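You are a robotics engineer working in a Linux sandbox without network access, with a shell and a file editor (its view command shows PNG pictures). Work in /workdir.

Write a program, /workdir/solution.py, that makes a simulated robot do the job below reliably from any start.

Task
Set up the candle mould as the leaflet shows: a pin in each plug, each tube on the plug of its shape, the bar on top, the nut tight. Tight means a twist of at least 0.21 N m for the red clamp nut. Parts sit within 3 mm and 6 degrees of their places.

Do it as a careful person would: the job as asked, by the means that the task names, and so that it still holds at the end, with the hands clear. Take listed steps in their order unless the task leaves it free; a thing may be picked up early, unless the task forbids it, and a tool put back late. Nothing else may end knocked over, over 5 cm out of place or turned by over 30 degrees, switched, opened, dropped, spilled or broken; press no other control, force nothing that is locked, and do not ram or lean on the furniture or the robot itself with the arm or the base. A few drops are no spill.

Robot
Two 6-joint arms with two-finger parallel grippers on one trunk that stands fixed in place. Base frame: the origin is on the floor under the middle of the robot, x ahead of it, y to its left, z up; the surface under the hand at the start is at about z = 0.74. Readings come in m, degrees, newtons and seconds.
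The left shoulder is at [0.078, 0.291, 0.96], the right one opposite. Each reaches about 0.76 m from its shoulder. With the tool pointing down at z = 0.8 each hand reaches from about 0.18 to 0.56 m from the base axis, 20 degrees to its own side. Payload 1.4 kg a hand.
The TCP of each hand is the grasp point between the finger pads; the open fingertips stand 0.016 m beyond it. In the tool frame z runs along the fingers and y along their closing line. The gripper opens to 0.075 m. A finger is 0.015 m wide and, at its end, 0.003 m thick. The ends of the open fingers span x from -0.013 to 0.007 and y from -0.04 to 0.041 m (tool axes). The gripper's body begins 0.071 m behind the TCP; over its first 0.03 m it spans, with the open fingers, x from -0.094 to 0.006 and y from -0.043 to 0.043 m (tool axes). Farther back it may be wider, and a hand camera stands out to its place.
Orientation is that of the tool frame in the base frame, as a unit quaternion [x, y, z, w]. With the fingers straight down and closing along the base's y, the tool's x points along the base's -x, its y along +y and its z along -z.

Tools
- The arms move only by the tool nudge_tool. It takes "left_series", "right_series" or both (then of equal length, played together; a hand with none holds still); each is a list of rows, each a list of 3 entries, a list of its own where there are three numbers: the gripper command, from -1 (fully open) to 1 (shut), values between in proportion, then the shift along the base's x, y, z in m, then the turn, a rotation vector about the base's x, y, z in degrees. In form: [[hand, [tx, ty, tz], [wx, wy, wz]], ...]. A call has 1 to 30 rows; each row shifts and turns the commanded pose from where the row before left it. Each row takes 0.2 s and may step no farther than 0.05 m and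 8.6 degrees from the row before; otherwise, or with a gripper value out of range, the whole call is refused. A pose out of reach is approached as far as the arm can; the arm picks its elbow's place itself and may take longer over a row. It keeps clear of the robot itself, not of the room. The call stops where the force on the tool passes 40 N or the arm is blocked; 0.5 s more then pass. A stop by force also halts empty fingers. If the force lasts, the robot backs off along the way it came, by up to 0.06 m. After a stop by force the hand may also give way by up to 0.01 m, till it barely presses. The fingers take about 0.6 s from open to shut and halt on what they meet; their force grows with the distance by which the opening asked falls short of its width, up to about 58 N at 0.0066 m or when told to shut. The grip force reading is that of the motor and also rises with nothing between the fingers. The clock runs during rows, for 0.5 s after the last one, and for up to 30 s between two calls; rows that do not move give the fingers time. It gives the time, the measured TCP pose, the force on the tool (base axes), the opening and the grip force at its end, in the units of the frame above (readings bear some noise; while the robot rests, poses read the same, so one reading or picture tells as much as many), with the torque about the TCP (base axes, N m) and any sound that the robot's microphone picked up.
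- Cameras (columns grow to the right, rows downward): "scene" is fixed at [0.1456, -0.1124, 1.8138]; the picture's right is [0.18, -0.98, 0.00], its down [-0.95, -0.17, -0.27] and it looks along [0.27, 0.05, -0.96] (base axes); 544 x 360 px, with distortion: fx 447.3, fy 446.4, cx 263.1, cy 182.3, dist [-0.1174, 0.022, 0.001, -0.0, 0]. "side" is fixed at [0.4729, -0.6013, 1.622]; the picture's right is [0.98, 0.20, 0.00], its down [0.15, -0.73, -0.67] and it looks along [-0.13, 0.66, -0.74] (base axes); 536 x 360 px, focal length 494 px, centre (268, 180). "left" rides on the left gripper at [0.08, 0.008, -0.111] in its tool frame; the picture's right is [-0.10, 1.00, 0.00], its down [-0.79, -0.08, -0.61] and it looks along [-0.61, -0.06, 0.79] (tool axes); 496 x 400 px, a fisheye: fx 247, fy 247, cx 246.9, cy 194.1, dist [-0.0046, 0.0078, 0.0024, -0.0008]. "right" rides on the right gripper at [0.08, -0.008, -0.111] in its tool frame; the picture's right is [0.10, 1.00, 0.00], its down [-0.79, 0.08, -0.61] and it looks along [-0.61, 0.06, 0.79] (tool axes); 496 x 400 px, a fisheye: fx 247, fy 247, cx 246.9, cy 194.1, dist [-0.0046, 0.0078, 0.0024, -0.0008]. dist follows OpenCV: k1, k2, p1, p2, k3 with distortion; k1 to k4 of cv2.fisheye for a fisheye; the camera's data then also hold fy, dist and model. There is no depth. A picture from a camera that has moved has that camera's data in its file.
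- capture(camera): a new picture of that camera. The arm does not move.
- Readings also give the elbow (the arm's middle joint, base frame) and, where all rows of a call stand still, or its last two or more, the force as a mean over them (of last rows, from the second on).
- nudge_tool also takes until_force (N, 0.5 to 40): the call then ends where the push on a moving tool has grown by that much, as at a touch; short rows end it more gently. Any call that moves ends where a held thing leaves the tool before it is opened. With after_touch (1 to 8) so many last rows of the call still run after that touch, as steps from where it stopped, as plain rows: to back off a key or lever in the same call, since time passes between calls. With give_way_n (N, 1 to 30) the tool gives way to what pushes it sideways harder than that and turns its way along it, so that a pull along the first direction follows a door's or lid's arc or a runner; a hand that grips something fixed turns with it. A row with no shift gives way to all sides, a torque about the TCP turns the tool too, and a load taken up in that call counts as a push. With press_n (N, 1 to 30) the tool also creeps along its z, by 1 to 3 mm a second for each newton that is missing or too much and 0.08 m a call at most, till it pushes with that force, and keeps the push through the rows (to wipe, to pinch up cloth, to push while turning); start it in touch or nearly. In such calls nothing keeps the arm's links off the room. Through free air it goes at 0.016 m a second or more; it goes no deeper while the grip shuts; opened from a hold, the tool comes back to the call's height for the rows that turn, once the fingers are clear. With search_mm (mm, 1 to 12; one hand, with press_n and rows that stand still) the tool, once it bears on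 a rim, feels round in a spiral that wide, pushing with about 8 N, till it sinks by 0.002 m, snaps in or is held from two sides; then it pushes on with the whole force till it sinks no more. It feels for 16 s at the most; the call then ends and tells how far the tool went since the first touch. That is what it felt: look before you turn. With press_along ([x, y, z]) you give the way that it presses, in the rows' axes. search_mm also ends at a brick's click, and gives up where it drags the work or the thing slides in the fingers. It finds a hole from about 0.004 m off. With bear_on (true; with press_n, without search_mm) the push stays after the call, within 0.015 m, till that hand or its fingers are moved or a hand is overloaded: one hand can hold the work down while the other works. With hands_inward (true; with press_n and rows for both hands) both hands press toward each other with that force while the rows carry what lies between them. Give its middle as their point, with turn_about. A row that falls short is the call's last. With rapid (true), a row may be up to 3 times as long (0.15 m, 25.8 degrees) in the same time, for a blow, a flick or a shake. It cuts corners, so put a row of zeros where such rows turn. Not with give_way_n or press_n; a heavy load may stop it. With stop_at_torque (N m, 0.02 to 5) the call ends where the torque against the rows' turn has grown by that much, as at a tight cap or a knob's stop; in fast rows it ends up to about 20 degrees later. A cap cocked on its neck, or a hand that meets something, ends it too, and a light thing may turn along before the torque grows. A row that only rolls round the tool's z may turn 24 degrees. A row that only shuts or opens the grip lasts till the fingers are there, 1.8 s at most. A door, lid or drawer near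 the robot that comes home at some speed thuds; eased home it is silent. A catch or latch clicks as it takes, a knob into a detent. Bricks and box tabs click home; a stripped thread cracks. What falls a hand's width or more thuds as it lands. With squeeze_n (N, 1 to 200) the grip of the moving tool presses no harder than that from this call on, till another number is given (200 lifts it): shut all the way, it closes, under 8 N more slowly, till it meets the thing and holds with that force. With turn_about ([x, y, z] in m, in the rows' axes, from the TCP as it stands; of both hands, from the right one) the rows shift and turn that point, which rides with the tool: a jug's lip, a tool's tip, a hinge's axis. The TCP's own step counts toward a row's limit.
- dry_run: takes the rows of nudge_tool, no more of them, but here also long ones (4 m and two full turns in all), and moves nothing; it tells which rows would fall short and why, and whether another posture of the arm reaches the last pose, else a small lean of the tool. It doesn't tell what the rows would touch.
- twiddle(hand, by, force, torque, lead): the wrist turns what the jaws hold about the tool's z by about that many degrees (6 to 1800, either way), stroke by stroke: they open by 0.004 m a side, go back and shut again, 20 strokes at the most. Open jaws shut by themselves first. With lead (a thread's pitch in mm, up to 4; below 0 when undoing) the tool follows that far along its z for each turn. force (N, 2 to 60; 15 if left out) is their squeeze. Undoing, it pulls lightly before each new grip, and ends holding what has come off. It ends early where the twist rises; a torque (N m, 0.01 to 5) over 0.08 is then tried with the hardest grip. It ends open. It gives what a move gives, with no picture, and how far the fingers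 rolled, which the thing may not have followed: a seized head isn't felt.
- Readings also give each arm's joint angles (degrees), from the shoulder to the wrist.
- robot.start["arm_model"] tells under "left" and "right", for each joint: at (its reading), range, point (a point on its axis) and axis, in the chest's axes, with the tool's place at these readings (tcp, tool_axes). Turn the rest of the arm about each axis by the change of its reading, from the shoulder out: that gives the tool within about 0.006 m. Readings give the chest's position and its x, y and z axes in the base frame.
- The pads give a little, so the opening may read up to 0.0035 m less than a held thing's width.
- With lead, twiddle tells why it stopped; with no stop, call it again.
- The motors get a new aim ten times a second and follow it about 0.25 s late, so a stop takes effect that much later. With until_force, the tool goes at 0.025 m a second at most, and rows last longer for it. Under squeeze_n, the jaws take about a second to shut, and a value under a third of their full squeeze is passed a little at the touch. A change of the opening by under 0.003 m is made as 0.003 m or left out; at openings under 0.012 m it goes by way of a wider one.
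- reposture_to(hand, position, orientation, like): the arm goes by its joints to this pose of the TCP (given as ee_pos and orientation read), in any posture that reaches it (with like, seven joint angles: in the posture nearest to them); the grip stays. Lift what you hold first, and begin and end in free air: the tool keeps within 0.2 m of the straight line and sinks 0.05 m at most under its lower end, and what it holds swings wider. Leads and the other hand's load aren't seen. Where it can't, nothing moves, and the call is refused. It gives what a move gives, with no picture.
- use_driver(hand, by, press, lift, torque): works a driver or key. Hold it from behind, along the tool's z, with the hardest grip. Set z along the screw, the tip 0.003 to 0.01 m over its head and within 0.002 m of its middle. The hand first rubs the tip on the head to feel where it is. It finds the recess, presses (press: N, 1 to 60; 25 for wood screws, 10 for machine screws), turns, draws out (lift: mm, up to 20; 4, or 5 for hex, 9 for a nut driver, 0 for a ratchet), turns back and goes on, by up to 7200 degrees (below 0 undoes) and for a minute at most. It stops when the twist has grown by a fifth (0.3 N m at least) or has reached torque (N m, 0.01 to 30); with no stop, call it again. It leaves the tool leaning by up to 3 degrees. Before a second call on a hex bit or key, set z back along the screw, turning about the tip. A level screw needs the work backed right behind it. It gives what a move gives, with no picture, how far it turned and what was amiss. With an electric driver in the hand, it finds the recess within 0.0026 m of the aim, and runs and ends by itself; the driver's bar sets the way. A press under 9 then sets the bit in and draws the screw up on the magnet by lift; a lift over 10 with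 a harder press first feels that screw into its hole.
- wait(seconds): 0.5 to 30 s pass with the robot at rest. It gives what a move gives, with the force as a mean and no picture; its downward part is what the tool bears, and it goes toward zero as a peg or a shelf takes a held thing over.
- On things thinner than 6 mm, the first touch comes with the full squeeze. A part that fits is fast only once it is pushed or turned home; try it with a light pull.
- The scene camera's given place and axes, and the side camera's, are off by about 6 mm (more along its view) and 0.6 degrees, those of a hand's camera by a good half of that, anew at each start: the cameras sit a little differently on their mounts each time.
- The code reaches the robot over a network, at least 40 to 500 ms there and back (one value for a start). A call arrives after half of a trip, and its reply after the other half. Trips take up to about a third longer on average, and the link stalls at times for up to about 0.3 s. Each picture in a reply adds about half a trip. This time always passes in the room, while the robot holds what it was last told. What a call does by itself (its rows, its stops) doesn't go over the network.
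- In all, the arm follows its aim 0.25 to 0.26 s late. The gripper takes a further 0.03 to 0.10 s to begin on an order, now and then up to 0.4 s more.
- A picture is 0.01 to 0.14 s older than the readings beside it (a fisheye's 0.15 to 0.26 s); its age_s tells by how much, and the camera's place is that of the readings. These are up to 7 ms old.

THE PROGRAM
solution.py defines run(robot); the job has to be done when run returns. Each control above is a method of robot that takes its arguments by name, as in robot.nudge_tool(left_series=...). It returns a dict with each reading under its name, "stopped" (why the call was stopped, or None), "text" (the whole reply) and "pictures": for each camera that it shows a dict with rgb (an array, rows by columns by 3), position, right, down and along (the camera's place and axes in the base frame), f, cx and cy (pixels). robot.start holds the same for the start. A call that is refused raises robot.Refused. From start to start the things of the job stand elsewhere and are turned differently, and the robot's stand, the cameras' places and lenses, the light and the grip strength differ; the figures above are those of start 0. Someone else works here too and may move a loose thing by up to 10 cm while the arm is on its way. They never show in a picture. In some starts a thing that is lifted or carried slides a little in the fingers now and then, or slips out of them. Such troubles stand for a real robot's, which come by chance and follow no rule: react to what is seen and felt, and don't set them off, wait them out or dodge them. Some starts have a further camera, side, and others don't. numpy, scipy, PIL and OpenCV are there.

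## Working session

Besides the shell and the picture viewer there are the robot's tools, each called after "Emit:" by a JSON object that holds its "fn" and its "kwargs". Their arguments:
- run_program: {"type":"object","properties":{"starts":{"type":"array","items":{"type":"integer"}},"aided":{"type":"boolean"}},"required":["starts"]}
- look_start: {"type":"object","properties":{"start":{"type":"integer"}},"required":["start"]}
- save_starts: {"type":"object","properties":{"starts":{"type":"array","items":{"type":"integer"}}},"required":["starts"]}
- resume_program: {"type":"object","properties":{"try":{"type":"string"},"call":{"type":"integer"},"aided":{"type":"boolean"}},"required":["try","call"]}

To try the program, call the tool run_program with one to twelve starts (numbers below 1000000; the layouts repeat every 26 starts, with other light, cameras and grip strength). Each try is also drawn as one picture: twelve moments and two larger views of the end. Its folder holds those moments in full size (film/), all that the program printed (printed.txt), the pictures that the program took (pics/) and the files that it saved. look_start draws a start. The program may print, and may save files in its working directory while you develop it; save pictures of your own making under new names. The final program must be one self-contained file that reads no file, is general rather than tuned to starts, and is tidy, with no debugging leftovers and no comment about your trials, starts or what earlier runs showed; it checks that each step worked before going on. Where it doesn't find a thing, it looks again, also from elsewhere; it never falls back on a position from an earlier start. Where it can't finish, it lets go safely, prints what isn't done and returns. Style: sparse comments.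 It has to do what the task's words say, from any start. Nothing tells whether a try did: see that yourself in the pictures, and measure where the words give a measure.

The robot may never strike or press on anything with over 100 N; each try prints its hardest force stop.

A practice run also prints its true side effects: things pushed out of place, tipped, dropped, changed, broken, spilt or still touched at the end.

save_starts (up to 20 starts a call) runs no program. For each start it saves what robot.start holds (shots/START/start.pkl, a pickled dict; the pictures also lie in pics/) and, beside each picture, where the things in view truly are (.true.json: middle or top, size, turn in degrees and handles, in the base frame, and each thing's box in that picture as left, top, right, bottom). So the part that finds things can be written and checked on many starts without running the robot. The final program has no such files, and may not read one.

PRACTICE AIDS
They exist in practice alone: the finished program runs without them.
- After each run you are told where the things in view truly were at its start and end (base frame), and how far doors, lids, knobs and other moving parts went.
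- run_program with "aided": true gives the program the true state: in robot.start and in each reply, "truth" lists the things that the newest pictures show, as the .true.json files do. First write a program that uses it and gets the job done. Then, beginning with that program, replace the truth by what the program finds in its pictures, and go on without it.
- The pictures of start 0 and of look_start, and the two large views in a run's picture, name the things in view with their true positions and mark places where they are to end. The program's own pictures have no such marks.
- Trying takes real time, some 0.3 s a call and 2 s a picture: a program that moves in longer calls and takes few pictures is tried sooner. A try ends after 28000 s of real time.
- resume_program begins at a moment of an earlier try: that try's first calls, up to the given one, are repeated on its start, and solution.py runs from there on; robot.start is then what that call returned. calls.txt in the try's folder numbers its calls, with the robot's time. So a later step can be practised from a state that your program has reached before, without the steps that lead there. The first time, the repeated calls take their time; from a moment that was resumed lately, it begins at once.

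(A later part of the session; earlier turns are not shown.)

```bash
cd /workdir; cat dev/p2.py
```

```text
# ---------------------------------------------------------------- what the parts look like

RED = np.array([1.0, -0.6, -0.4])
BRIGHT = np.full(3, 1 / 3)
GREY_ON_MAT = np.array([-1.0, 2.0, -1.0])
ANY = np.zeros(3)


def brightness(c):
    return np.log(c.mean(-1) + 8)


def excess(c, more, less):
    return (c[..., more] - c[..., less]) / (c[..., more] + c[..., less] + 12)


def redness(c):
    return ramp(excess(c, 0, 1), 0.12, 0.22) * ramp(np.abs(excess(c, 1, 2) - 0.02), 0.24, 0.15)


def blueness(c):
    return ramp(excess(c, 2, 0), 0.12, 0.28)


def greenness(c):
    return ramp(np.minimum(excess(c, 1, 0), excess(c, 1, 2) + 0.06), 0.03, 0.13)


def amberness(c):
    return ramp(excess(c, 1, 2), 0.08, 0.25) * ramp(excess(c, 0, 1), -0.02, 0.04)


def greyness(c):
    return ramp(np.ptp(c, axis=-1) / (c.mean(-1) + 20), 0.36, 0.2)


def warmth(c):
    return excess(c, 1, 2)


def brownness(c):
    return ramp(excess(c, 0, 1), 0.02, 0.05) * ramp(np.abs(warmth(c) - 0.075), 0.1, 0.05)


class Outline:
    """A convex outline: its corners, and points on its sides with their outward normals."""

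    def __init__(self, corners, spacing=0.004):
        self.corners = np.array(corners, float)
        points, normals = [], []
        for a, b in zip(self.corners, np.roll(self.corners, -1, 0)):
            n = max(1, int(round(norm(b - a) / spacing)) - 1)
            points += [a + (b - a) * (k + 1) / (n + 1) for k in range(n)]
            normals += [unit((b - a)[::-1] * [1, -1])] * n
        self.points, self.normals = np.array(points), np.array(normals)


def ellipse(a, b=None, n=32):
    t = np.arange(n) * 2 * np.pi / n
    return Outline(np.c_[a * np.cos(t), (b or a) * np.sin(t)] / np.cos(np.pi / n), 1)


def polygon(n, apothem):
    t = (np.arange(n) + 0.5) * 2 * np.pi / n
    return Outline(np.c_[np.cos(t), np.sin(t)] * apothem / np.cos(np.pi / n))


def rectangle(a, b, spacing=0.006):
    return Outline([(a, b), (-a, b), (-a, -b), (a, -b)], spacing)


def edges(points, along, outward, colour, contrast=20.0, weight=1.0):
    """Rows of point, tangent, outward direction, colour step, usual contrast and weight."""
    rows = np.zeros((len(points), 14))
    rows[:, :3], rows[:, 3:6], rows[:, 6:9] = points, along, outward
    rows[:, 9:12], rows[:, 12], rows[:, 13] = colour, contrast, weight
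    return rows


def loop(outline, z, colour, at=(0, 0), **kind):
    N = np.c_[outline.normals, np.zeros(len(outline.normals))]
    return edges(np.c_[outline.points + at, np.full(len(N), z)], np.cross(UP, N), N, colour, **kind)


def facing(outline, eye, at=(0, 0)):
    return ((eye[:2] - outline.points - at) * outline.normals).sum(1)


def flanks(outline, low, high, eye, colour, **kind):
    """The silhouette of a prism's walls, without the end that faces the eye."""
    rows = []
    near = facing(outline, eye) > 0.03 * norm(eye)
    for z, sign in ((low, -1), (high, 1)):
        if sign * (eye[2] - z) < 0:
            rows.append(loop(outline, z, colour, **kind)[near])
            rows[-1][:, 6:9] = sign * UP
    if near.any():
        across = unit(np.array([-eye[1], eye[0]]))
        sight = outline.corners - eye[:2]
        bearing = sight @ across / norm(sight, axis=1)
        z = np.linspace(low, high, int((high - low) / 0.005) + 3)[1:-1]
        for k, sign in ((bearing.argmax(), 1), (bearing.argmin(), -1)):
            points = np.c_[np.tile(outline.corners[k], (len(z), 1)), z]
            rows.append(edges(points, UP, np.r_[sign * across, 0], colour, **kind))
    return rows


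def end_toward(eye, height):
    return [z for z, sign in ((0, -1), (height, 1)) if sign * (eye[2] - z) > 0.1 * norm(eye)]


class Part:
    """A rigid thing whose frame lies in the middle of its foot, z up.

    Its solids are rows of middle (3), half size (3) and the radius of the upright edges.
    """
    turns = 1
    sides = np.arange(0, 360, 15)
    best_tilt, sweep, squeeze, slack = 15, 0, 30, 0.008

    def __init__(self, name, half, height, radius=0.0):
        self.name, self.half, self.height, self.level = name, np.array(half), height, height
        self.solids = np.array([[0, 0, height / 2, *half, height / 2, radius]])
        self.T = self.seat = None

    @property
    def middle(self):
        return apply(self.T, UP * self.height / 2)

    def width(self, side):
        return 2 * self.half[0]

    def pinches(self, tilt):
        """Where to grip, as a height on the part, the point of the tool that goes there, and a cost."""
        return [(0.0015 + 0.006 * np.cos(tilt) + 0.006 * abs(np.sin(tilt)), (-0.001, 0, 0.01), 0)]

    def balls(self):
        r = self.half.min() if self.height > 0.02 else self.height
        x, z = (np.linspace(a, b, int((b - a) / max(r, 0.006)) + 2) for a, b in (
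            (r - self.half[0], self.half[0] - r), (r / 2, max(r / 2, self.height - r / 2))))
        return np.array([(a, 0, b, r) for a in np.unique(x) for b in np.unique(z)])

    def distance(self, P):
        """How far points lie outside the part."""
        P, nearest = apply(inv(self.T), P), np.inf
        for s in self.solids:
            d = np.abs(P - s[:3]) - s[3:6] + (s[6], s[6], 0)
            side = np.hypot(np.maximum(d[..., 0], 0), np.maximum(d[..., 1], 0)) - s[6]
            nearest = np.minimum(nearest, np.hypot(np.maximum(side, 0), np.maximum(d[..., 2], 0))
                                 + np.minimum(np.maximum(side, d[..., 2]), 0))
        return nearest

    def shell(self):
        """Points round each solid, for its shadow in a picture."""
        t = np.arange(16) * np.pi / 8 + 0.01
        ring = np.c_[np.cos(t), np.sin(t)]
        for s in self.solids:
            xy = s[:2] + np.sign(ring) * (s[3:5] - s[6]) + ring * s[6]
            yield apply(self.T, np.vstack([np.c_[xy, np.full(16, s[2] + k * s[5])] for k in (-1, 1)]))


class Base(Part):
    sure = 0.6
    PLATE, PLUG_TOP, POST_TOP = 0.0198, 0.0358, 0.112
    SEATS = (0.1, 0.044, -0.044, -0.1)
    PLUGS = (ellipse(0.019), polygon(4, 0.0171), ellipse(0.0142, 0.0225), polygon(6, 0.0175))
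    RIM, HOLE, POST = rectangle(0.1343, 0.0398, 0.008), ellipse(0.0035, n=10), ellipse(0.0035, n=16)

    def __init__(self):
        super().__init__('base', (0.135, 0.04), self.PLATE)
        plugs = [[x, 0, 0.028, 0.02, 0.021, 0.008, 0.012] for x in self.SEATS]
        self.solids = np.vstack([self.solids, plugs, [0, 0, 0.056, 0.004, 0.004, 0.056, 0.004]])
        self.covered, self.post_foot = [False] * 4, self.PLATE
        self.level = self.PLUG_TOP

    def edges(self, eye):
        near = facing(self.RIM, eye)
        rows = [loop(self.RIM, self.PLATE, GREY_ON_MAT, contrast=14, weight=0.4)[near < 0],
                loop(self.RIM, self.PLATE, BRIGHT, contrast=14, weight=0.4)[near > 0.02],
                loop(self.RIM, 0.0038, -BRIGHT, contrast=14, weight=0.3)[near > 0.06]]
        for x, plug, covered in zip(self.SEATS, self.PLUGS, self.covered):
            if not covered:
                slope = facing(plug, eye, (x, 0)) / (eye[2] - self.PLUG_TOP)
                side = loop(plug, np.nan, RED, (x, 0), contrast=25)
                side[:, 2] = np.where(slope > 0, self.PLATE, self.PLUG_TOP + np.where(slope > -0.85, -0.0017, 0.0003))
                side[:, :3] -= 0.00165 * side[:, 6:9] * (slope <= -0.85)[:, None]
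                rows += [side, loop(self.HOLE, self.PLUG_TOP, (-0.7, -0.2, -0.1), (x, 0), weight=0.6)]
        return np.vstack(rows + flanks(self.POST, self.post_foot, self.POST_TOP - 0.005, eye, ANY, weight=0.5)[-2:])

    def gains(self, view):
        """The colour gains that make the grey plate look grey."""
        spots = [(x, y, self.PLATE) for x in (-0.125, -0.072, -0.015, 0.015, 0.072, 0.125) for y in (-0.033, 0.033)]
        uv = view.project(apply(self.T, spots))
        colours = sample(view.image, uv[view.shows(uv)] if view.shows(uv).any() else uv) + 1
        return np.clip(np.median(colours.mean(1, keepdims=True) / colours, 0), 0.85, 1.18)

    def likeness(self, plan):
        inner = np.vstack([plug.points[::3] - 0.005 * plug.normals[::3] + (x, 0)
                           for x, plug in zip(self.SEATS, self.PLUGS)])
        between = [(x, y) for x in (-0.072, 0, 0.072) for y in (-0.03, 0.03)]
        return plan.mean(redness, inner) * (1 - plan.mean(redness, between))


class Pin(Part):
    turns, best_tilt, squeeze, sure = 0, 25, 200, 0.3
    SIDE = ellipse(0.002, n=12)

    def __init__(self):
        super().__init__('pin', (0.002, 0.002), 0.09, 0.002)
        self.sunk, self.in_block = 0.0, True

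    def pinches(self, tilt):
        return [(0.055, (-0.002, 0, 0.005), 0), (0.07, (-0.002, 0, 0.005), 0.5)]

    def edges(self, eye):
        return np.vstack(flanks(self.SIDE, self.sunk, self.height, eye, ANY, contrast=16)[self.sunk > 0:])


class Tube(Part):
    WALL = 0.0032

    def __init__(self, name, shape, half, radius, turns, sides, tint, sure):
        super().__init__(name + ' tube', half, 0.07, radius)
        self.outer, self.inner, self.turns, self.tint = shape(0), shape(self.WALL), turns, tint
        self.sides, self.sure = np.arange(90, 450, sides), sure

    def width(self, side):
        return np.ptp(self.outer.corners @ (-np.sin(side), np.cos(side)))

    def pinches(self, tilt):
        return [(0.06, (-0.002, 0, 0.005), 0), (0.05, (-0.002, 0, 0.005), 0.1)]

    def edges(self, eye):
        rows = flanks(self.outer, 0, self.height, eye, ANY, contrast=16, weight=0.7)
        for z in end_toward(eye, self.height):
            near = facing(self.outer, eye) > 0
            rows += [loop(self.inner, z, -BRIGHT), loop(self.outer, z, BRIGHT)[near],
                     loop(self.outer, z, ANY, weight=0.7)[~near]]
        return np.vstack(rows)

    def likeness(self, plan):
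        P, N = self.outer.points[::2], self.outer.normals[::2]
        rim = P - N * self.WALL / 2
        ridge = (0.75 * plan.step(brightness, rim, P - 0.007 * N, 0.3)
                 + 0.25 * plan.step(brightness, rim, P + 0.004 * N, 0.15))
        return ridge * (0.2 + 0.8 * plan.mean(self.tint, np.vstack([rim, rim, P - 0.005 * N])))


class Bar(Part):
    turns, sides, best_tilt, squeeze, sure = 2, np.array([0, 180]), 10, 200, 0.66
    FACE = rectangle(0.128, 0.009)
    HOLES = [(x, ellipse(0.0031 if x else 0.0043, n=10)) for x in Base.SEATS + (0,)]

    def __init__(self):
        super().__init__('bar', (0.128, 0.009), 0.01)

    def width(self, side):
        return 2 * self.half[1]

    def edges(self, eye):
        z = self.height if eye[2] > 0 else 0
        return np.vstack([loop(self.FACE, z, BRIGHT, weight=0.7)]
                         + [loop(hole, z, -BRIGHT, (x, 0)) for x, hole in self.HOLES])

    def likeness(self, plan):
        xs = np.array([-0.12, -0.085, -0.06, -0.022, 0.022, 0.06, 0.085, 0.12])
        face = np.array([(x, y) for x in xs for y in (-0.005, 0.005)])
        holes = np.array([(x, 0) for x, _ in self.HOLES])
        return (plan.step(brightness, face, face * (1, 2.8), 0.25) * plan.mean(greyness, face[::2])
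                * (0.4 + 0.6 * plan.step(brightness, holes + (0.009, 0), holes, 0.2)))


class Nut(Part):
    turns, best_tilt, sweep, sure = 0, 5, 5, 0.66
    SIDE, BORE = ellipse(0.0155, n=28), ellipse(0.0035, n=10)

    def __init__(self):
        super().__init__('nut', (0.016, 0.016), 0.015, 0.016)

    def edges(self, eye):
        rows = flanks(self.SIDE, 0, self.height, eye, RED, contrast=25)
        for z in end_toward(eye, self.height):
            near = facing(self.SIDE, eye) > 0
            rows += [loop(self.SIDE, z, RED, contrast=25)[~near],
                     loop(self.SIDE, z, (0.8, 0.1, 0.1), weight=0.5)[near], loop(self.BORE, z, (-1, 0, 0))]
        return np.vstack(rows)

    def likeness(self, plan):
        N = self.SIDE.normals[::2]
        return (plan.mean(redness, 0.011 * N) * ramp(plan.mean(redness, 0.022 * N), 0.95, 0.45)
                * (0.2 + 0.8 * plan.step(brightness, 0.009 * N[::2], 0 * N[::2], 0.3)))


class Block(Part):
    turns, sure = 2, 0.62
    FACE = rectangle(0.075, 0.025)
    HOLES, HOLE_FLOOR = (-0.054, -0.018, 0.018, 0.054), 0.008

    def __init__(self):
        super().__init__('pin block', (0.075, 0.025), 0.026)

    def edges(self, eye):
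        near = facing(self.FACE, eye) > 0
        return np.vstack(flanks(self.FACE, 0, self.height, eye, -BRIGHT, weight=0.6)
                         + [loop(self.FACE, self.height, BRIGHT)[near],
                            loop(self.FACE, self.height, ANY, contrast=14)[~near]])

    def likeness(self, plan):
        P, N = self.FACE.points[::2], self.FACE.normals[::2]
        inner, outer, ends = P - 0.004 * N, P + 0.005 * N, np.abs(N[:, 0]) > 0.5
        return (np.minimum(*(plan.differ(warmth, inner[k], outer[k], 0.07) for k in (ends, ~ends)))
                * plan.mean(brownness, inner))


class Leaflet(Part):
    """A sheet that leans back; its frame lies in the middle of its lower edge, y to the front."""
    LEAN, LENGTH = rad(29), 0.297

    def __init__(self):
        super().__init__('leaflet', (0.21, 0.003), self.LENGTH)
        self.solids[0, [1, 4]] = -0.04, 0.043

    def edges(self, eye):
        x, z = np.linspace(-0.2, 0.2, 30), np.linspace(0.01, 0.29, 15)
        rows = [edges(np.c_[x, 0 * x, 0 * x + h], (1, 0, 0), k * UP, BRIGHT, weight=w)
                for h, k, w in ((0, -1, 1), (self.LENGTH, 1, 0.5))]
        return np.vstack(rows + [edges(np.c_[0 * z + 0.21 * k, 0 * z, z], UP, (k, 0, 0), (0, 0.3, 0.7))
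                                 for k in (-1, 1)])


def make_tubes():
    return [Tube('round', lambda d: ellipse(0.0231 - d), (0.023, 0.023), 0.023, 0, 15, greyness, 0.62),
            Tube('square', lambda d: polygon(4, 0.021 - d), (0.021, 0.021), 0, 4, 90, blueness, 0.47),
            Tube('oval', lambda d: ellipse(0.0182 - d, 0.0265 - d), (0.018, 0.0265), 0.018, 2, 90, amberness, 0.45),
            Tube('hexagonal', lambda d: polygon(6, 0.0214 - d), (0.0215, 0.0245), 0.019, 6, 60, greenness, 0.47)]


# ---------------------------------------------------------------- finding parts in pictures

class Plan:
    """Scores a pattern of points at every place of a plan view, for one yaw at a time."""

    def __init__(self, view, z, middle, half, size):
        self.cell, self.pad = 0.0016, int(size / 0.0016) + 2
        self.colours, valid, grid = view.plan(z, middle, half + self.pad * self.cell, self.cell)
        self.valid, self.layers, self.turn = valid.astype(np.float32), {}, np.eye(2)
        self.grid = self.at(grid, (0, 0))

    def at(self, layer, point):
        i, j = self.pad + np.round(self.turn @ point / self.cell).astype(int)
        n = len(layer) - 2 * self.pad
        return layer[i:i + n, j:j + n]

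    def layer(self, feature):
        if feature not in self.layers:
            self.layers[feature] = feature(self.colours).astype(np.float32)
        return self.layers[feature]

    def average(self, value, *points):
        total = count = 0
        for group in zip(*points):
            seen = self.at(self.valid, group[0]) * self.at(self.valid, group[-1])
            total, count = total + seen * value(*group), count + seen
        return total / np.maximum(count, 0.7 * len(points[0]))

    def mean(self, feature, points):
        return self.average(lambda p: self.at(self.layer(feature), p), points)

    def step(self, feature, high, low, full):
        F = self.layer(feature)
        return self.average(lambda a, b: np.clip((self.at(F, a) - self.at(F, b)) / full, 0, 1), high, low)

    def differ(self, feature, first, second, full):
        F = self.layer(feature)
        return self.average(lambda a, b: np.minimum(np.abs(self.at(F, a) - self.at(F, b)) / full, 1), first, second)


def detect(view, part, middle, half, allowed=None, count=4):
    """The likeliest upright poses of a part on the table, as (score, pose), best first."""
    size = norm(part.half)
    plan = Plan(view, TABLE + part.level, middle, half, size + 0.012)
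    span = 2 * np.pi / part.turns if part.turns else 1e-3
    best = np.zeros(plan.grid.shape[:2], np.float32)
    yaws = best.copy()
    for yaw in np.arange(0, span, 0.005 / size):
        plan.turn = rot(2, yaw)[:2, :2]
        score = part.likeness(plan)
        yaws[score > best], best = yaw, np.maximum(best, score)
    if allowed is not None:
        best *= allowed(plan.grid)
    best = cv2.GaussianBlur(best, (0, 0), 0.6) * 0.3 + best * 0.7
    found = []
    for _ in range(count):
        k = np.unravel_index(best.argmax(), best.shape)
        found.append((float(best[k]), flat(*plan.grid[k][:2], yaws[k])))
        best[norm(plan.grid - plan.grid[k], axis=-1) < 0.025] = 0
    return found


def edge_geometry(view, rows, T):
    P = apply(T, rows[:, :3])
    uv = view.project(P)
    along, outward = (view.project(P + 1e-4 * rows[:, k:k + 3] @ T[:3, :3].T) - uv for k in (3, 6))
    normal = unit(along[:, ::-1] * (1, -1))
    return P, uv, normal * np.sign((outward * normal).sum(1))[:, None]


def edge_strength(step, colour):
    """How strongly colour steps (..., rows, 3) agree with what each row expects."""
    return np.where(colour.any(-1), (step * colour).sum(-1), norm(step, axis=-1) / 1.7)


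def match_edges(view, rows, uv, normal, reach):
    """The nearest strong edge along each normal: its distance in pixels and a weight."""
    s = np.arange(-reach - 1.5, reach + 1.51, 0.5)
    tangent = normal[:, ::-1] * (1, -1)
    line = uv + s[:, None, None] * normal
    colours = sum(sample(view.image, line + k * tangent) for k in (-1, 0, 1)) / 3
    e, s = edge_strength(colours[:-2] - colours[2:], rows[:, 9:12]), s[1:-1]
    peaks = np.where((e[1:-1] >= e[:-2]) & (e[1:-1] >= e[2:]), e[1:-1], 0)
    peaks = np.sqrt(np.maximum(peaks, 0)) * np.exp(-0.5 * (s[1:-1, None] / reach) ** 2)
    k, i = peaks.argmax(0) + 1, np.arange(len(uv))
    a, b, c = e[k - 1, i], e[k, i], e[k + 1, i]
    distance = s[k] + 0.5 * np.clip(0.5 * (a - c) / np.minimum(a - 2 * b + c, -1e-6), -1, 1)
    return distance, ramp(b / rows[:, 12], 0.2, 1) * (peaks.max(0) > 0)


def visible_edges(view, part, T):
    rows = part.edges(apply(inv(T), view.eye))
    return rows[view.shows(view.project(apply(T, rows[:, :3])))]


class Fit:
    """A pose refined on a part's edges under a Gaussian prior, and how well it agrees."""

    def __init__(self, view, part, prior, cov, start=None, reaches=(4, 3, 2, 1.5, 1.5)):
        T, firmness = prior if start is None else start, np.linalg.inv(cov)
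        self.T, self.cov, self.info, self.quality, self.support = T, cov, 0 * cov, 0.0, 0.0
        for reach in reaches:
            rows = visible_edges(view, part, T)
            if len(rows) < 8:
                return
            P, uv, normal = edge_geometry(view, rows, T)
            distance, strength = getattr(part, 'match', match_edges)(view, rows, uv, normal, reach)
            moved = view.project(apply(nudged(T, 1e-6 * np.eye(6)), rows[:, :3]))
            J = ((moved - uv) * normal).sum(-1).T / 1e-6
            d, drift = np.zeros(6), offset(T, prior)
            for _ in range(4):
                agree = strength / (1 + ((distance - J @ d) / max(0.9, reach / 1.6)) ** 2) ** 2
                w = agree * rows[:, 13] / 0.6 ** 2
                info = J.T @ (J * w[:, None])
                d = np.linalg.solve(info + firmness, J.T @ (w * distance) - firmness @ drift)
            T = nudged(T, d)
        self.T, self.info, self.cov = T, info, np.linalg.inv(info + firmness)
        self.support = agree @ rows[:, 13]
        self.quality = self.support / rows[:, 13].sum()
        self.surprise = (drift + d) @ firmness @ (drift + d)


def search(view, part, prior, cov, tries=3000, keep=4):
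    """Like Fit, but first scans the prior's whole spread for the part's outline."""
    rows = part.edges(apply(inv(prior), view.eye))
    rows = rows[::len(rows) // 120 + 1]
    _, uv, normal = edge_geometry(view, rows, prior)
    random, root = np.random.default_rng(0), np.linalg.cholesky(cov)
    sweep = view.project(apply(nudged(prior, root.T), rows[:, :3])) - uv
    blur = np.clip(norm(sweep, axis=(0, 2)).mean() / 5, 1, 5)
    z, jitter = 1.3 * random.standard_normal((tries, 6)), 0.4
    z[0] = 0
    for width in np.geomspace(blur, 1, 4):
        image = cv2.GaussianBlur(view.image, (0, 0), 0.7 * width)
        uv = view.project(apply(nudged(prior, z @ root.T), rows[:, :3]))
        step = sample(image, uv - width * normal) - sample(image, uv + width * normal)
        agree = np.clip(edge_strength(step, rows[:, 9:12]) / (2.5 * rows[:, 12]), 0, 1)
        score = np.where(view.shows(uv), agree, 0.2) @ rows[:, 13] / rows[:, 13].sum()
        elite = z[np.argsort(0.002 * (z * z).sum(1) - score)[:tries // 40]]
        z = np.vstack([elite, np.repeat(elite, 15, 0) + jitter * random.standard_normal((15 * len(elite), 6))])
        jitter *= 0.5
    starts = [prior] + list(nudged(prior, elite[:3 * keep:3] @ root.T))
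    return max((Fit(view, part, prior, cov, T) for T in starts), key=lambda fit: fit.support)
```

```bash
cd /workdir; cat dev/p3.py; cat dev/p4.py
```

```text
# ---------------------------------------------------------------- arms

class Chain:
    """Closed-form kinematics of one arm, in joint angles that are alike for both arms."""
    JOINTS = [0, 1, 3, 4, 5, 6]

    def __init__(self, start, side):
        model, chest = start['arm_model'][side], np.array(start['chest position'])
        mirror = np.sign(model['axis'][0][2])
        self.side = side
        self.sign, self.zero = np.array([mirror, 1, 1, 1, mirror, mirror]), rad([0, 0, 0, 0, 90, 0])
        self.limits = np.sort((rad(model['range'])[self.JOINTS].T - self.zero).T * self.sign[:, None])
        q, P = self.canonical(model['at']), np.array(model['point'])[self.JOINTS] + chest
        self.root = np.r_[P[0, :2], P[1, 2]]
        forearm, wrist = rot(2, -q[0]) @ (P[3] - P[2]), rot(2, q[0]) @ rot(1, q[1:4].sum())
        self.bend = q[1] + q[2] - np.arctan2(forearm[0], forearm[2])
        self.links = norm(P[1] - self.root), norm(P[2] - P[1]), norm(forearm), (P[4] - P[3]) @ wrist[:, 2]
        self.tip = ((model['tcp'] + chest - P[3] - self.links[3] * wrist[:, 2])
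                    @ wrist @ rot(0, q[4]) @ rot(2, q[5]))

    def canonical(self, degrees):
        return (rad(degrees)[self.JOINTS] - self.zero) * self.sign

    def frames(self, q):
        """The places of shoulder, elbow and the two wrist joints, and the tool's pose."""
        yaw, pitch = rot(2, q[..., 0]), np.cumsum(q[..., 1:4], -1) - (0, self.bend, 0)
        points = [self.root + self.links[0] * yaw[..., 0]]
        for k in range(3):
            R = yaw @ rot(1, pitch[..., k])
            points.append(points[-1] + self.links[k + 1] * R[..., 2])
        R = R @ rot(0, q[..., 4]) @ rot(2, q[..., 5])
        return points, pose(points[-1] + R @ self.tip, R)

    def fk(self, q):
        return self.frames(q)[1]

    def ik(self, T):
        offset_, upper, fore, wrist = self.links
        w = apply(T, -self.tip) - self.root
        yaw = np.arctan2(w[..., 1], w[..., 0])
        L = rot(2, -yaw) @ T[..., :3, :3]
        pitch = np.arctan2(L[..., 0, 2], L[..., 2, 2]) % (2 * np.pi)
        r = np.hypot(w[..., 0], w[..., 1]) - offset_ - wrist * np.sin(pitch)
        z = w[..., 2] - wrist * np.cos(pitch)
        fold = np.arccos(np.clip((r * r + z * z - upper ** 2 - fore ** 2) / (2 * upper * fore), -1, 1))
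        lift = np.arctan2(r, z) - np.arctan2(fore * np.sin(fold), upper + fore * np.cos(fold))
        return np.stack([yaw, lift, fold + self.bend, pitch - lift - fold - self.bend,
                         -np.arcsin(np.clip(L[..., 1, 2], -1, 1)), np.arctan2(L[..., 1, 0], L[..., 1, 1])], -1)

    def margin(self, q):
        """Degrees to the nearest joint limit or to a stretched elbow."""
        limits = np.minimum(q - self.limits[:, 0], self.limits[:, 1] - q).min(-1)
        return np.degrees(np.minimum(limits, (q[..., 2] - self.bend - rad(8)) / 3))

    def weight(self, q):
        """The rough torque of the arm's own weight on each joint."""
        P, T = self.frames(q)
        centres = [(a + b) / 2 for a, b in zip(P, P[1:])] + [P[3] + T[..., :3, :3] @ (0.005, 0, 0.07)]
        yaw = rot(2, q[..., 0])
        axes = [yaw[..., 1]] * 3 + [(yaw @ rot(1, q[..., 1:4].sum(-1)))[..., 0]]
        torque = np.zeros(q.shape)
        for j, axis in enumerate(axes):
            lever = sum(force * (c - P[j]) for force, c in zip((11.8, 9.8, 5.9, 9.8)[j:], centres[j:]))
            torque[..., j + 1] = lever[..., 0] * axis[..., 1] - lever[..., 1] * axis[..., 0]
        return torque

    def read(self, reply):
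        """Joint angles from a reply, sharpened by its finer tool pose."""
        q = self.canonical(reply[self.side + '_joint angles'])
        T = pose(reply[self.side + '_ee_pos'], Rotation.from_quat(reply[self.side + '_orientation']).as_matrix())
        weights = np.repeat([4.0, 0.75], 3)
        J = offset(self.fk(q + 1e-6 * np.eye(6)), self.fk(q)).T / 1e-6 * weights[:, None]
        return q + np.linalg.solve(J.T @ J + np.eye(6), J.T @ (weights * offset(T, self.fk(q))))


class Fingers:
    """The gripper's shape in the tool frame."""
    OPEN, FACE, TIP = 0.075, 0.0057, 0.016
    DEPTHS = np.array([-0.071, -0.052, -0.042, -0.03, -0.015, -0.005, 0.005, 0.015])
    THICKNESS = np.array([0.0221, 0.0221, 0.0187, 0.0134, 0.0072, 0.0057, 0.0037, 0.0016])
    BACK = np.array([-0.075, -0.065, -0.056, -0.0448, -0.031, -0.022, -0.0138, -0.0036])

    def __init__(self, gap):
        self.gap = gap

    def edges(self, eye):
        rows, z = [], np.linspace(-0.05, 0.013, 24)
        for k in (-1, 1):
            outer = np.c_[0 * z + self.FACE, k * (self.gap / 2 + np.interp(z, self.DEPTHS, self.THICKNESS)), z]
            inner = np.c_[np.interp(z, self.DEPTHS, self.BACK),
                          k * (self.gap / 2 + np.interp(z, (-0.03, -0.01, 0.005), (0.002, 0.0005, 0.0001))), z][8:]
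            rows += [edges(P, unit(np.gradient(P, axis=0)), (0, side, 0), -BRIGHT, contrast=14)
                     for P, side in ((outer, k), (inner, -k))]
            rows.append(edges([(0.0034, k * (self.gap / 2 + 0.001), 0.0159)], (0, 1, 0), UP, -BRIGHT, 14, 3))
        return np.vstack(rows)

    def shell(self):
        for k in (-1, 1):
            rings = [[(self.FACE, k * (self.gap / 2 + t), z), (self.FACE, k * self.gap / 2, z), (x, k * self.gap / 2, z)]
                     for z, t, x in zip(self.DEPTHS, self.THICKNESS, self.BACK)]
            yield from (np.array(a + b) for a, b in zip(rings, rings[1:]))
        yield np.array([(x, y, z) for x in (0.006, -0.094) for y in (-0.062, 0, 0.062) for z in (-0.067, -0.13)])

    def balls(self):
        """Spheres that cover fingers, body and camera, as rows of middle and radius."""
        rows = []
        for z in (0.0142, 0.01, 0.005, -0.001, -0.008, -0.016, -0.026, -0.038, -0.052):
            r, back = max(np.interp(z, self.DEPTHS, self.THICKNESS) / 2, 0.0015), np.interp(z, self.DEPTHS, self.BACK)
            count = int((self.FACE - back) / (r + 0.003)) + 1
            rows += [(x, k * (self.gap / 2 + r), z, r) for k in (-1, 1)
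                     for x in np.linspace(back + r / 2, self.FACE + 0.001 - r, max(count, 2))]
        rows += [(x, y, -0.085, 0.02) for x in (-0.01, -0.044, -0.078) for y in (-0.045, -0.015, 0.015, 0.045)]
        rows += [(-0.044, 0, -0.12, 0.042), (0.015, 0, -0.115, 0.015), (0.045, 0, -0.12, 0.015), (0.085, 0, -0.118, 0.027)]
        return np.array(rows)


class Hand:
    """One arm with its camera. It corrects for joint friction and for errors in the joint readings."""
    PLAY = rad([0.17, 0.05, 0.04, 0.03, 0.05, 0.04])
    # Error terms: joint offsets, sag under load, the tool's seat and the shoulder's seat.
    USUAL = np.r_[np.zeros(6), rad([0, 0.02, 0.05, 0.25, 0.8, 0]), 0.0015, 0, 0.0015, np.zeros(9)]
    DOUBT = np.r_[rad([0.5, 1.2, 1.8, 2, 1.5, 2.8, 0, 0.05, 0.1, 0.25, 0.3, 0]), [0.0015] * 3, rad([0.3] * 3),
                  0.007, 0.007, 0.001, rad([0, 0, 0.6])]

    def __init__(self, robot, side):
        self.robot, self.side, self.chain = robot, side, Chain(robot.start, side)
        self.reply, self.q = robot.start, self.chain.read(robot.start)
        self.aim, self.grip = self.chain.fk(self.q), -1.0
        self.bias, self.band, self.slack = np.zeros(6), rad([0.27, 0.85, 0.72, 0.5, 0.47, 0.42]), np.zeros(6)
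        self.mount = inv(self.aim) @ View(robot.start['pictures'][side]).T
        self.errors, self.gains = self.USUAL, 1.0
        self.calibrated, self.load, self.hold = False, None, None

    @property
    def gap(self):
        return self.reply[self.side + '_finger_gap']

    @property
    def links(self):
        return self.q - self.PLAY * self.slack

    @property
    def T(self):
        return self.tool(self.links)

    def tool(self, q, errors=None):
        e = self.errors if errors is None else errors
        T = self.chain.fk(q + e[:6] + e[6:12] * self.chain.weight(q))
        return nudged(np.eye(4), e[18:]) @ T @ nudged(np.eye(4), e[12:18])

    def joints(self, T):
        e = self.errors
        q = self.chain.ik(inv(nudged(np.eye(4), e[18:])) @ T @ inv(nudged(np.eye(4), e[12:18]))) - e[:6]
        return q - e[6:12] * self.chain.weight(q - e[6:12] * self.chain.weight(q))

    def balls(self, q, gap):
        """The middles and radii of spheres round gripper, forearm and load, at joint positions q."""
        rows, P = Fingers(gap).balls(), self.chain.frames(q)[0]
        if self.load is not None:
            cover = self.load.balls()
            rows = np.vstack([rows, np.c_[apply(self.hold, cover[:, :3]), cover[:, 3]]])
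        arm = np.stack([P[1] + t * (P[2] - P[1]) for t in (0, 0.25, 0.5, 0.75, 1)] + [P[3]], -2)
        return np.concatenate([arm, apply(self.tool(q), rows[:, :3])], -2), np.r_[[0.045] * 6, rows[:, 3]]

    def shell(self):
        P, T = self.chain.frames(self.q)
        star = 0.06 * np.vstack([np.eye(3), -np.eye(3)])
        return ([np.vstack([a + star, b + star]) for a, b in zip(P, P[1:])]
                + [apply(T, points) for points in Fingers(self.gap).shell()]
                + [np.vstack([P[3], apply(T, self.mount[:3, 3]) + star / 2])])

    def row_to(self, aim):
        step, self.aim = offset(aim, self.aim), aim
        return [self.grip, step[:3].tolist(), np.degrees(step[3:]).tolist()]

    def send(self, aims, **options):
        """Plays commanded poses, split into rows that the robot accepts."""
        poses, last = [], self.aim
        for aim in aims:
            step = offset(aim, last)
            n = int(max(norm(step[:3]) / 0.045, norm(step[3:]) / rad(8))) + 1
            poses += [nudged(last, step * (k + 1) / n) for k in range(n)]
            last = aim
        for k in range(0, len(poses), 30):
            rows = [self.row_to(T) for T in poses[k:k + 30]]
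            self.take(self.robot.nudge_tool(**{self.side + '_series': rows}, **options))
            if self.reply['stopped'] or 'out of reach' in self.reply['text']:
                self.aim, self.bias = self.chain.fk(self.q), np.zeros(6)
                return False
        return True

    def take(self, reply):
        q = self.chain.read(reply)
        self.slack = np.clip(self.slack + (q - self.q) / (2 * self.PLAY), -1, 1)
        self.reply, self.q = reply, q

    def follow(self, path, free=True, **options):
        """Runs through joint positions, each led by as much as friction will hold the joints back."""
        lead, last, heading, aims = self.chain.ik(self.aim) - self.q, self.links, np.zeros(6), []
        slack = self.slack
        for q in path:
            moving = np.abs(q - last) > rad(0.04)
            heading = np.where(moving, np.sign(q - last), heading)
            slack = np.clip(slack + (q - last) / self.PLAY, -1, 1)
            lead = np.where(moving, self.bias + heading * self.band, self.bias + 0.8 * (lead - self.bias))
            aims.append(q + self.PLAY * slack + lead)
            last = np.where(moving, q, last)
        aims = np.clip(aims, self.chain.limits[:, 0] + rad(0.3), self.chain.limits[:, 1] - rad(0.3))
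        done = self.send(self.chain.fk(np.vstack([aims, aims[-1:]])), **options)
        if done and free:
            surplus = np.clip(aims[-1] - self.q - lead, -0.03, 0.03)
            surplus[~moving] = 0
            self.bias = self.bias + 0.55 * surplus
            self.band = np.clip(self.band + 0.2 * surplus * heading, rad(0.1), rad(1.6))
        return done

    def line(self, T, step=0.012, **options):
        """A straight move that slows down at its end."""
        start = self.T
        d = offset(T, start)
        n = int(max(norm(d[:3]), 0.2 * norm(d[3:])) / step) + 1
        t = np.arange(1, n + 1) / n if n < 2 else np.r_[np.arange(1, n) / n, 1 - 0.25 / n, 1]
        return self.follow(self.joints(nudged(start, d * t[:, None])), **options)

    def settle(self, T, tolerance=0.001, point=np.zeros(3), step=0.012):
        """Moves straight to T and corrects until a point of the tool is within tolerance."""
        for _ in range(7):
            miss = (apply(self.T, point) - apply(T, point)) * (1, 1, 0.5)
            if norm(miss) < tolerance and norm(offset(self.T, T)[3:]) < rad(0.8):
                return True
            if not self.line(T, step):
                return False
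        return norm(miss) < 2 * tolerance

    def set_gap(self, gap, **options):
        self.grip = float(np.clip(1 - 2 * gap / Fingers.OPEN, -1, 1))
        self.send([self.aim] * 2, **options)

    def look(self):
        view = View(self.robot.capture(camera=self.side)['pictures'][self.side], self.gains)
        view.T = self.T @ self.mount
        return view.without(apply(self.T, P) for P in Fingers(self.gap).shell())

    def find_fingers(self, views):
        """Corrects the camera's seat on the gripper by where it sees the open fingers."""
        view = copy.copy(views[0])
        view.T, view.blocked = self.mount, 0 * view.blocked
        view.image = np.mean([np.sqrt(64 * v.image) for v in views], 0)
        fit = Fit(view, Fingers(Fingers.OPEN), np.eye(4), hinged(spread(2.7, 0.25), view.eye),
                  reaches=(12, 10, 8, 6, 4, 3, 2, 2))
        if fit.quality > 0.4:
            self.mount = inv(fit.T) @ self.mount

    def calibrate(self, sightings, base):
        """Fits the error terms to sightings of the base: joints, the camera pose assumed, the fit."""
        Q, cameras, fits = zip(*sightings)
        Q, cameras, seen = np.array(Q), np.array(cameras), np.array([fit.T for fit in fits])
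        sharpness = np.linalg.inv(np.linalg.cholesky([2 * fit.cov + spread(0.4, 0.08) for fit in fits]))

        def residuals(x):
            expected = cameras @ inv(self.tool(Q, self.USUAL + x * self.DOUBT) @ self.mount) @ base
            r = (sharpness @ offset(expected, seen)[..., None]).ravel()
            return np.r_[r / (1 + r * r / 9) ** 0.25, x]

        result = least_squares(residuals, np.zeros(len(self.USUAL)))
        self.errors = self.USUAL + result.x * self.DOUBT
        return norm(result.fun[:6 * len(Q)].reshape(-1, 6), axis=1)


# ---------------------------------------------------------------- planning

TILTS = rad(np.arange(-20, 66, 5))


def clearance(hand, q, gap, obstacles, floor=True):
    """The least distance between the arm at joint positions q and the things round it."""
    P, radii = hand.balls(q, gap)
    # Only the fingers and their load may come down among low things that are not in the map.
    headroom = P[..., 2] - TABLE - np.where(radii < 0.0125, -0.012, 0.022)
    trunk = np.maximum(np.maximum(P[..., 0] - 0.12, P[..., 2] - 0.98), np.abs(P[..., 1]) - 0.38)
    free = np.minimum(headroom, trunk) - radii if floor else np.ones(P.shape[:-1])
    for thing in obstacles:
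        near = norm(P - thing.middle, axis=-1) - radii < norm(thing.half) + thing.height / 2 + 0.12
        near &= P[..., 2] - radii < thing.middle[2] + max(thing.height, 0.11) + 0.04
        free[near] = np.minimum(free[near], thing.distance(P[near]) - np.broadcast_to(radii, near.shape)[near])
    return free.min(-1)


def pose_costs(hand, poses, lifts, gap, obstacles):
    """How awkward tool poses are, together with the way up from them; infinite where impossible."""
    q = hand.joints(np.stack([shifted(poses, UP * lift) for lift in lifts], 1))
    margin, cost = hand.chain.margin(q).min(1), np.full(len(poses), np.inf)
    for k in np.array_split(np.flatnonzero(margin > 2.5), 4):
        if len(k):
            room = clearance(hand, q[k], gap, obstacles).min(1)
            cost[k] = np.where(room > 0.001, 0.008 / np.maximum(room, 0.001), np.inf)
    return cost + 5 / np.maximum(margin, 1) + 0.25 * (q[:, 0, 4:] ** 2).sum(1)


class Grasp:
    """A hand, its pose on a part, and the part's pose at the goal; the cost covers both ends."""

    def __init__(self, cost=np.inf, hand=None, G=None, width=None, pinch=None, goal=None):
        self.cost, self.hand, self.G, self.width, self.pinch, self.goal = cost, hand, G, width, pinch, goal


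def best_grasp(hand, part, goal, rise, obstacles):
    """The best way for one hand to bring a part to its goal, coming down to it from rise above."""
    sides = rad(part.sides)
    options = [(tilt, *pinch) for tilt in TILTS for pinch in part.pinches(tilt)]
    tilts, heights, points, extras = map(np.array, zip(*options))
    G = pose(heights[:, None] * UP, tool_axes(sides[:, None], tilts)) @ pose(-points)
    widths = np.array([part.width(side) for side in sides]).round(3)
    take, put = np.zeros((2,) + G.shape[:2])
    for width in np.unique(widths):
        k, shape = widths == width, (-1, len(options))
        poses = G[k].reshape(-1, 4, 4)
        take[k] = pose_costs(hand, part.T @ poses, (0, 0.025, 0.05), width + 2 * part.slack, obstacles).reshape(shape)
        put[k] = pose_costs(hand, goal @ poses, (0, 0.025, rise), max(width + 0.007, 0.014), obstacles).reshape(shape)
    put = np.mean([np.roll(put, k, 0) for k in range(part.sweep + 1)], 0)
    alike = np.cos((sides[:, None] - sides) * part.turns) > 0.999
    cost = (take[:, None] + put + np.where(alike, 0, np.inf)[..., None]
            + extras + ((tilts - rad(part.best_tilt)) / rad(25)) ** 2)
    a, b, m = np.unravel_index(cost.argmin(), cost.shape)
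    return Grasp(cost[a, b, m], hand, G[a, m], widths[a], points[m], goal @ flat(0, 0, sides[b] - sides[a], 0))


def joint_path(hand, corners):
    """Steps of one row each along straight lines in joint space, slower at both ends."""
    fine = np.vstack([np.linspace(a, b, 20) for a, b in zip(corners, corners[1:])])
    T = hand.chain.fk(fine)
    d = offset(T[1:], T[:-1])
    rows = np.r_[0, np.cumsum(np.max([norm(d[:, :3], axis=1) / 0.03, norm(d[:, 3:], axis=1) / rad(6.5),
                                      np.abs(np.diff(fine, axis=0)).max(1) / rad(7)], 0) + 1e-9)]
    t = np.linspace(0, 1, int(1.25 * rows[-1]) + 3)[1:]
    t = t - 0.75 * np.sin(2 * np.pi * t) / (2 * np.pi) * np.where(t < 0.5, 0.5, 1)
    return np.stack([np.interp(t * rows[-1], rows, column) for column in fine.T], 1), fine


def route(hand, goal, obstacles, room=0.025):
    """A path to the goal joints that keeps its distance, by way of higher and nearer poses if need be."""
    def via(q, up, back):
        T = hand.tool(q)
        inward = unit((hand.chain.root - T[:3, 3]) * (1, 1, 0))
        q = hand.joints(shifted(T, UP * up + back * inward))
        return np.clip(q, hand.chain.limits[:, 0] + rad(3), hand.chain.limits[:, 1] - rad(3))

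    ends = np.array([hand.links, goal])
    allowed = np.minimum(clearance(hand, ends, hand.gap, obstacles) - 0.002, room)
    detours, best = [(0, 0), (0.04, 0), (0.08, 0), (0.06, 0.06), (0.13, 0.03), (0.12, 0.12)], (-np.inf, None)
    for first, second in sorted(((a, b) for a in detours for b in detours), key=np.sum):
        path, fine = joint_path(hand, [ends[0], via(ends[0], *first), via(goal, *second), goal])
        P = hand.chain.fk(fine)[:, :3, 3]
        wanted = np.minimum(room, (allowed + 0.15 * norm(P[:, None] - P[[0, -1]], axis=-1)).min(1))
        spare = (clearance(hand, fine, hand.gap, obstacles) - wanted).min()
        if spare >= 0:
            return path
        best = max(best, (spare, path), key=lambda option: option[0])
    if best[0] < -0.6 * room:
        raise Trouble('no free way for the %s arm' % hand.side)
    return best[1]


def viewpoints(hand, base, obstacles, count=6):
    """Joint positions, as unlike each other as can be, from which the hand sees the whole base."""
    random, n = np.random.default_rng(0), 2500
    P = base.T[:3, 3] + random.uniform((-0.16, -0.14, 0.16), (0.0, 0.14, 0.22), (n, 3))
    azimuth = np.arctan2(*(P - hand.chain.root).T[1::-1]) + random.uniform(-0.7, 0.7, n)
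    T = pose(P, tool_axes(azimuth, random.uniform(0, 0.8, n)) @ rot(2, random.uniform(-0.8, 0.8, n)))
    q = hand.joints(T)
    sight = unit(apply(inv(T @ hand.mount), apply(base.T, [(x, 0, base.PLATE) for x in (-0.135, 0, 0.135)])))
    q = q[(hand.chain.margin(q) > 5) & (sight[..., 2].min(1) > 0.7) & (sight[:, 1, 1] < -0.08)
          & (sight[..., 1].min(1) > -0.6)]
    q = q[clearance(hand, q, Fingers.OPEN, obstacles) > 0.04] if len(q) else q
    if len(q) < count:
        raise Trouble('the %s hand cannot look at the base' % hand.side)
    chosen = [q[norm(q - q.mean(0), axis=1).argmin()]]
    while len(chosen) < count:
        chosen.append(q[norm(q[:, None] - np.array(chosen), axis=-1).min(1).argmax()])
    tour = [chosen.pop(0)]
    while chosen:
        tour.append(chosen.pop(norm(chosen - tour[-1], axis=1).argmin()))
    return tour
```

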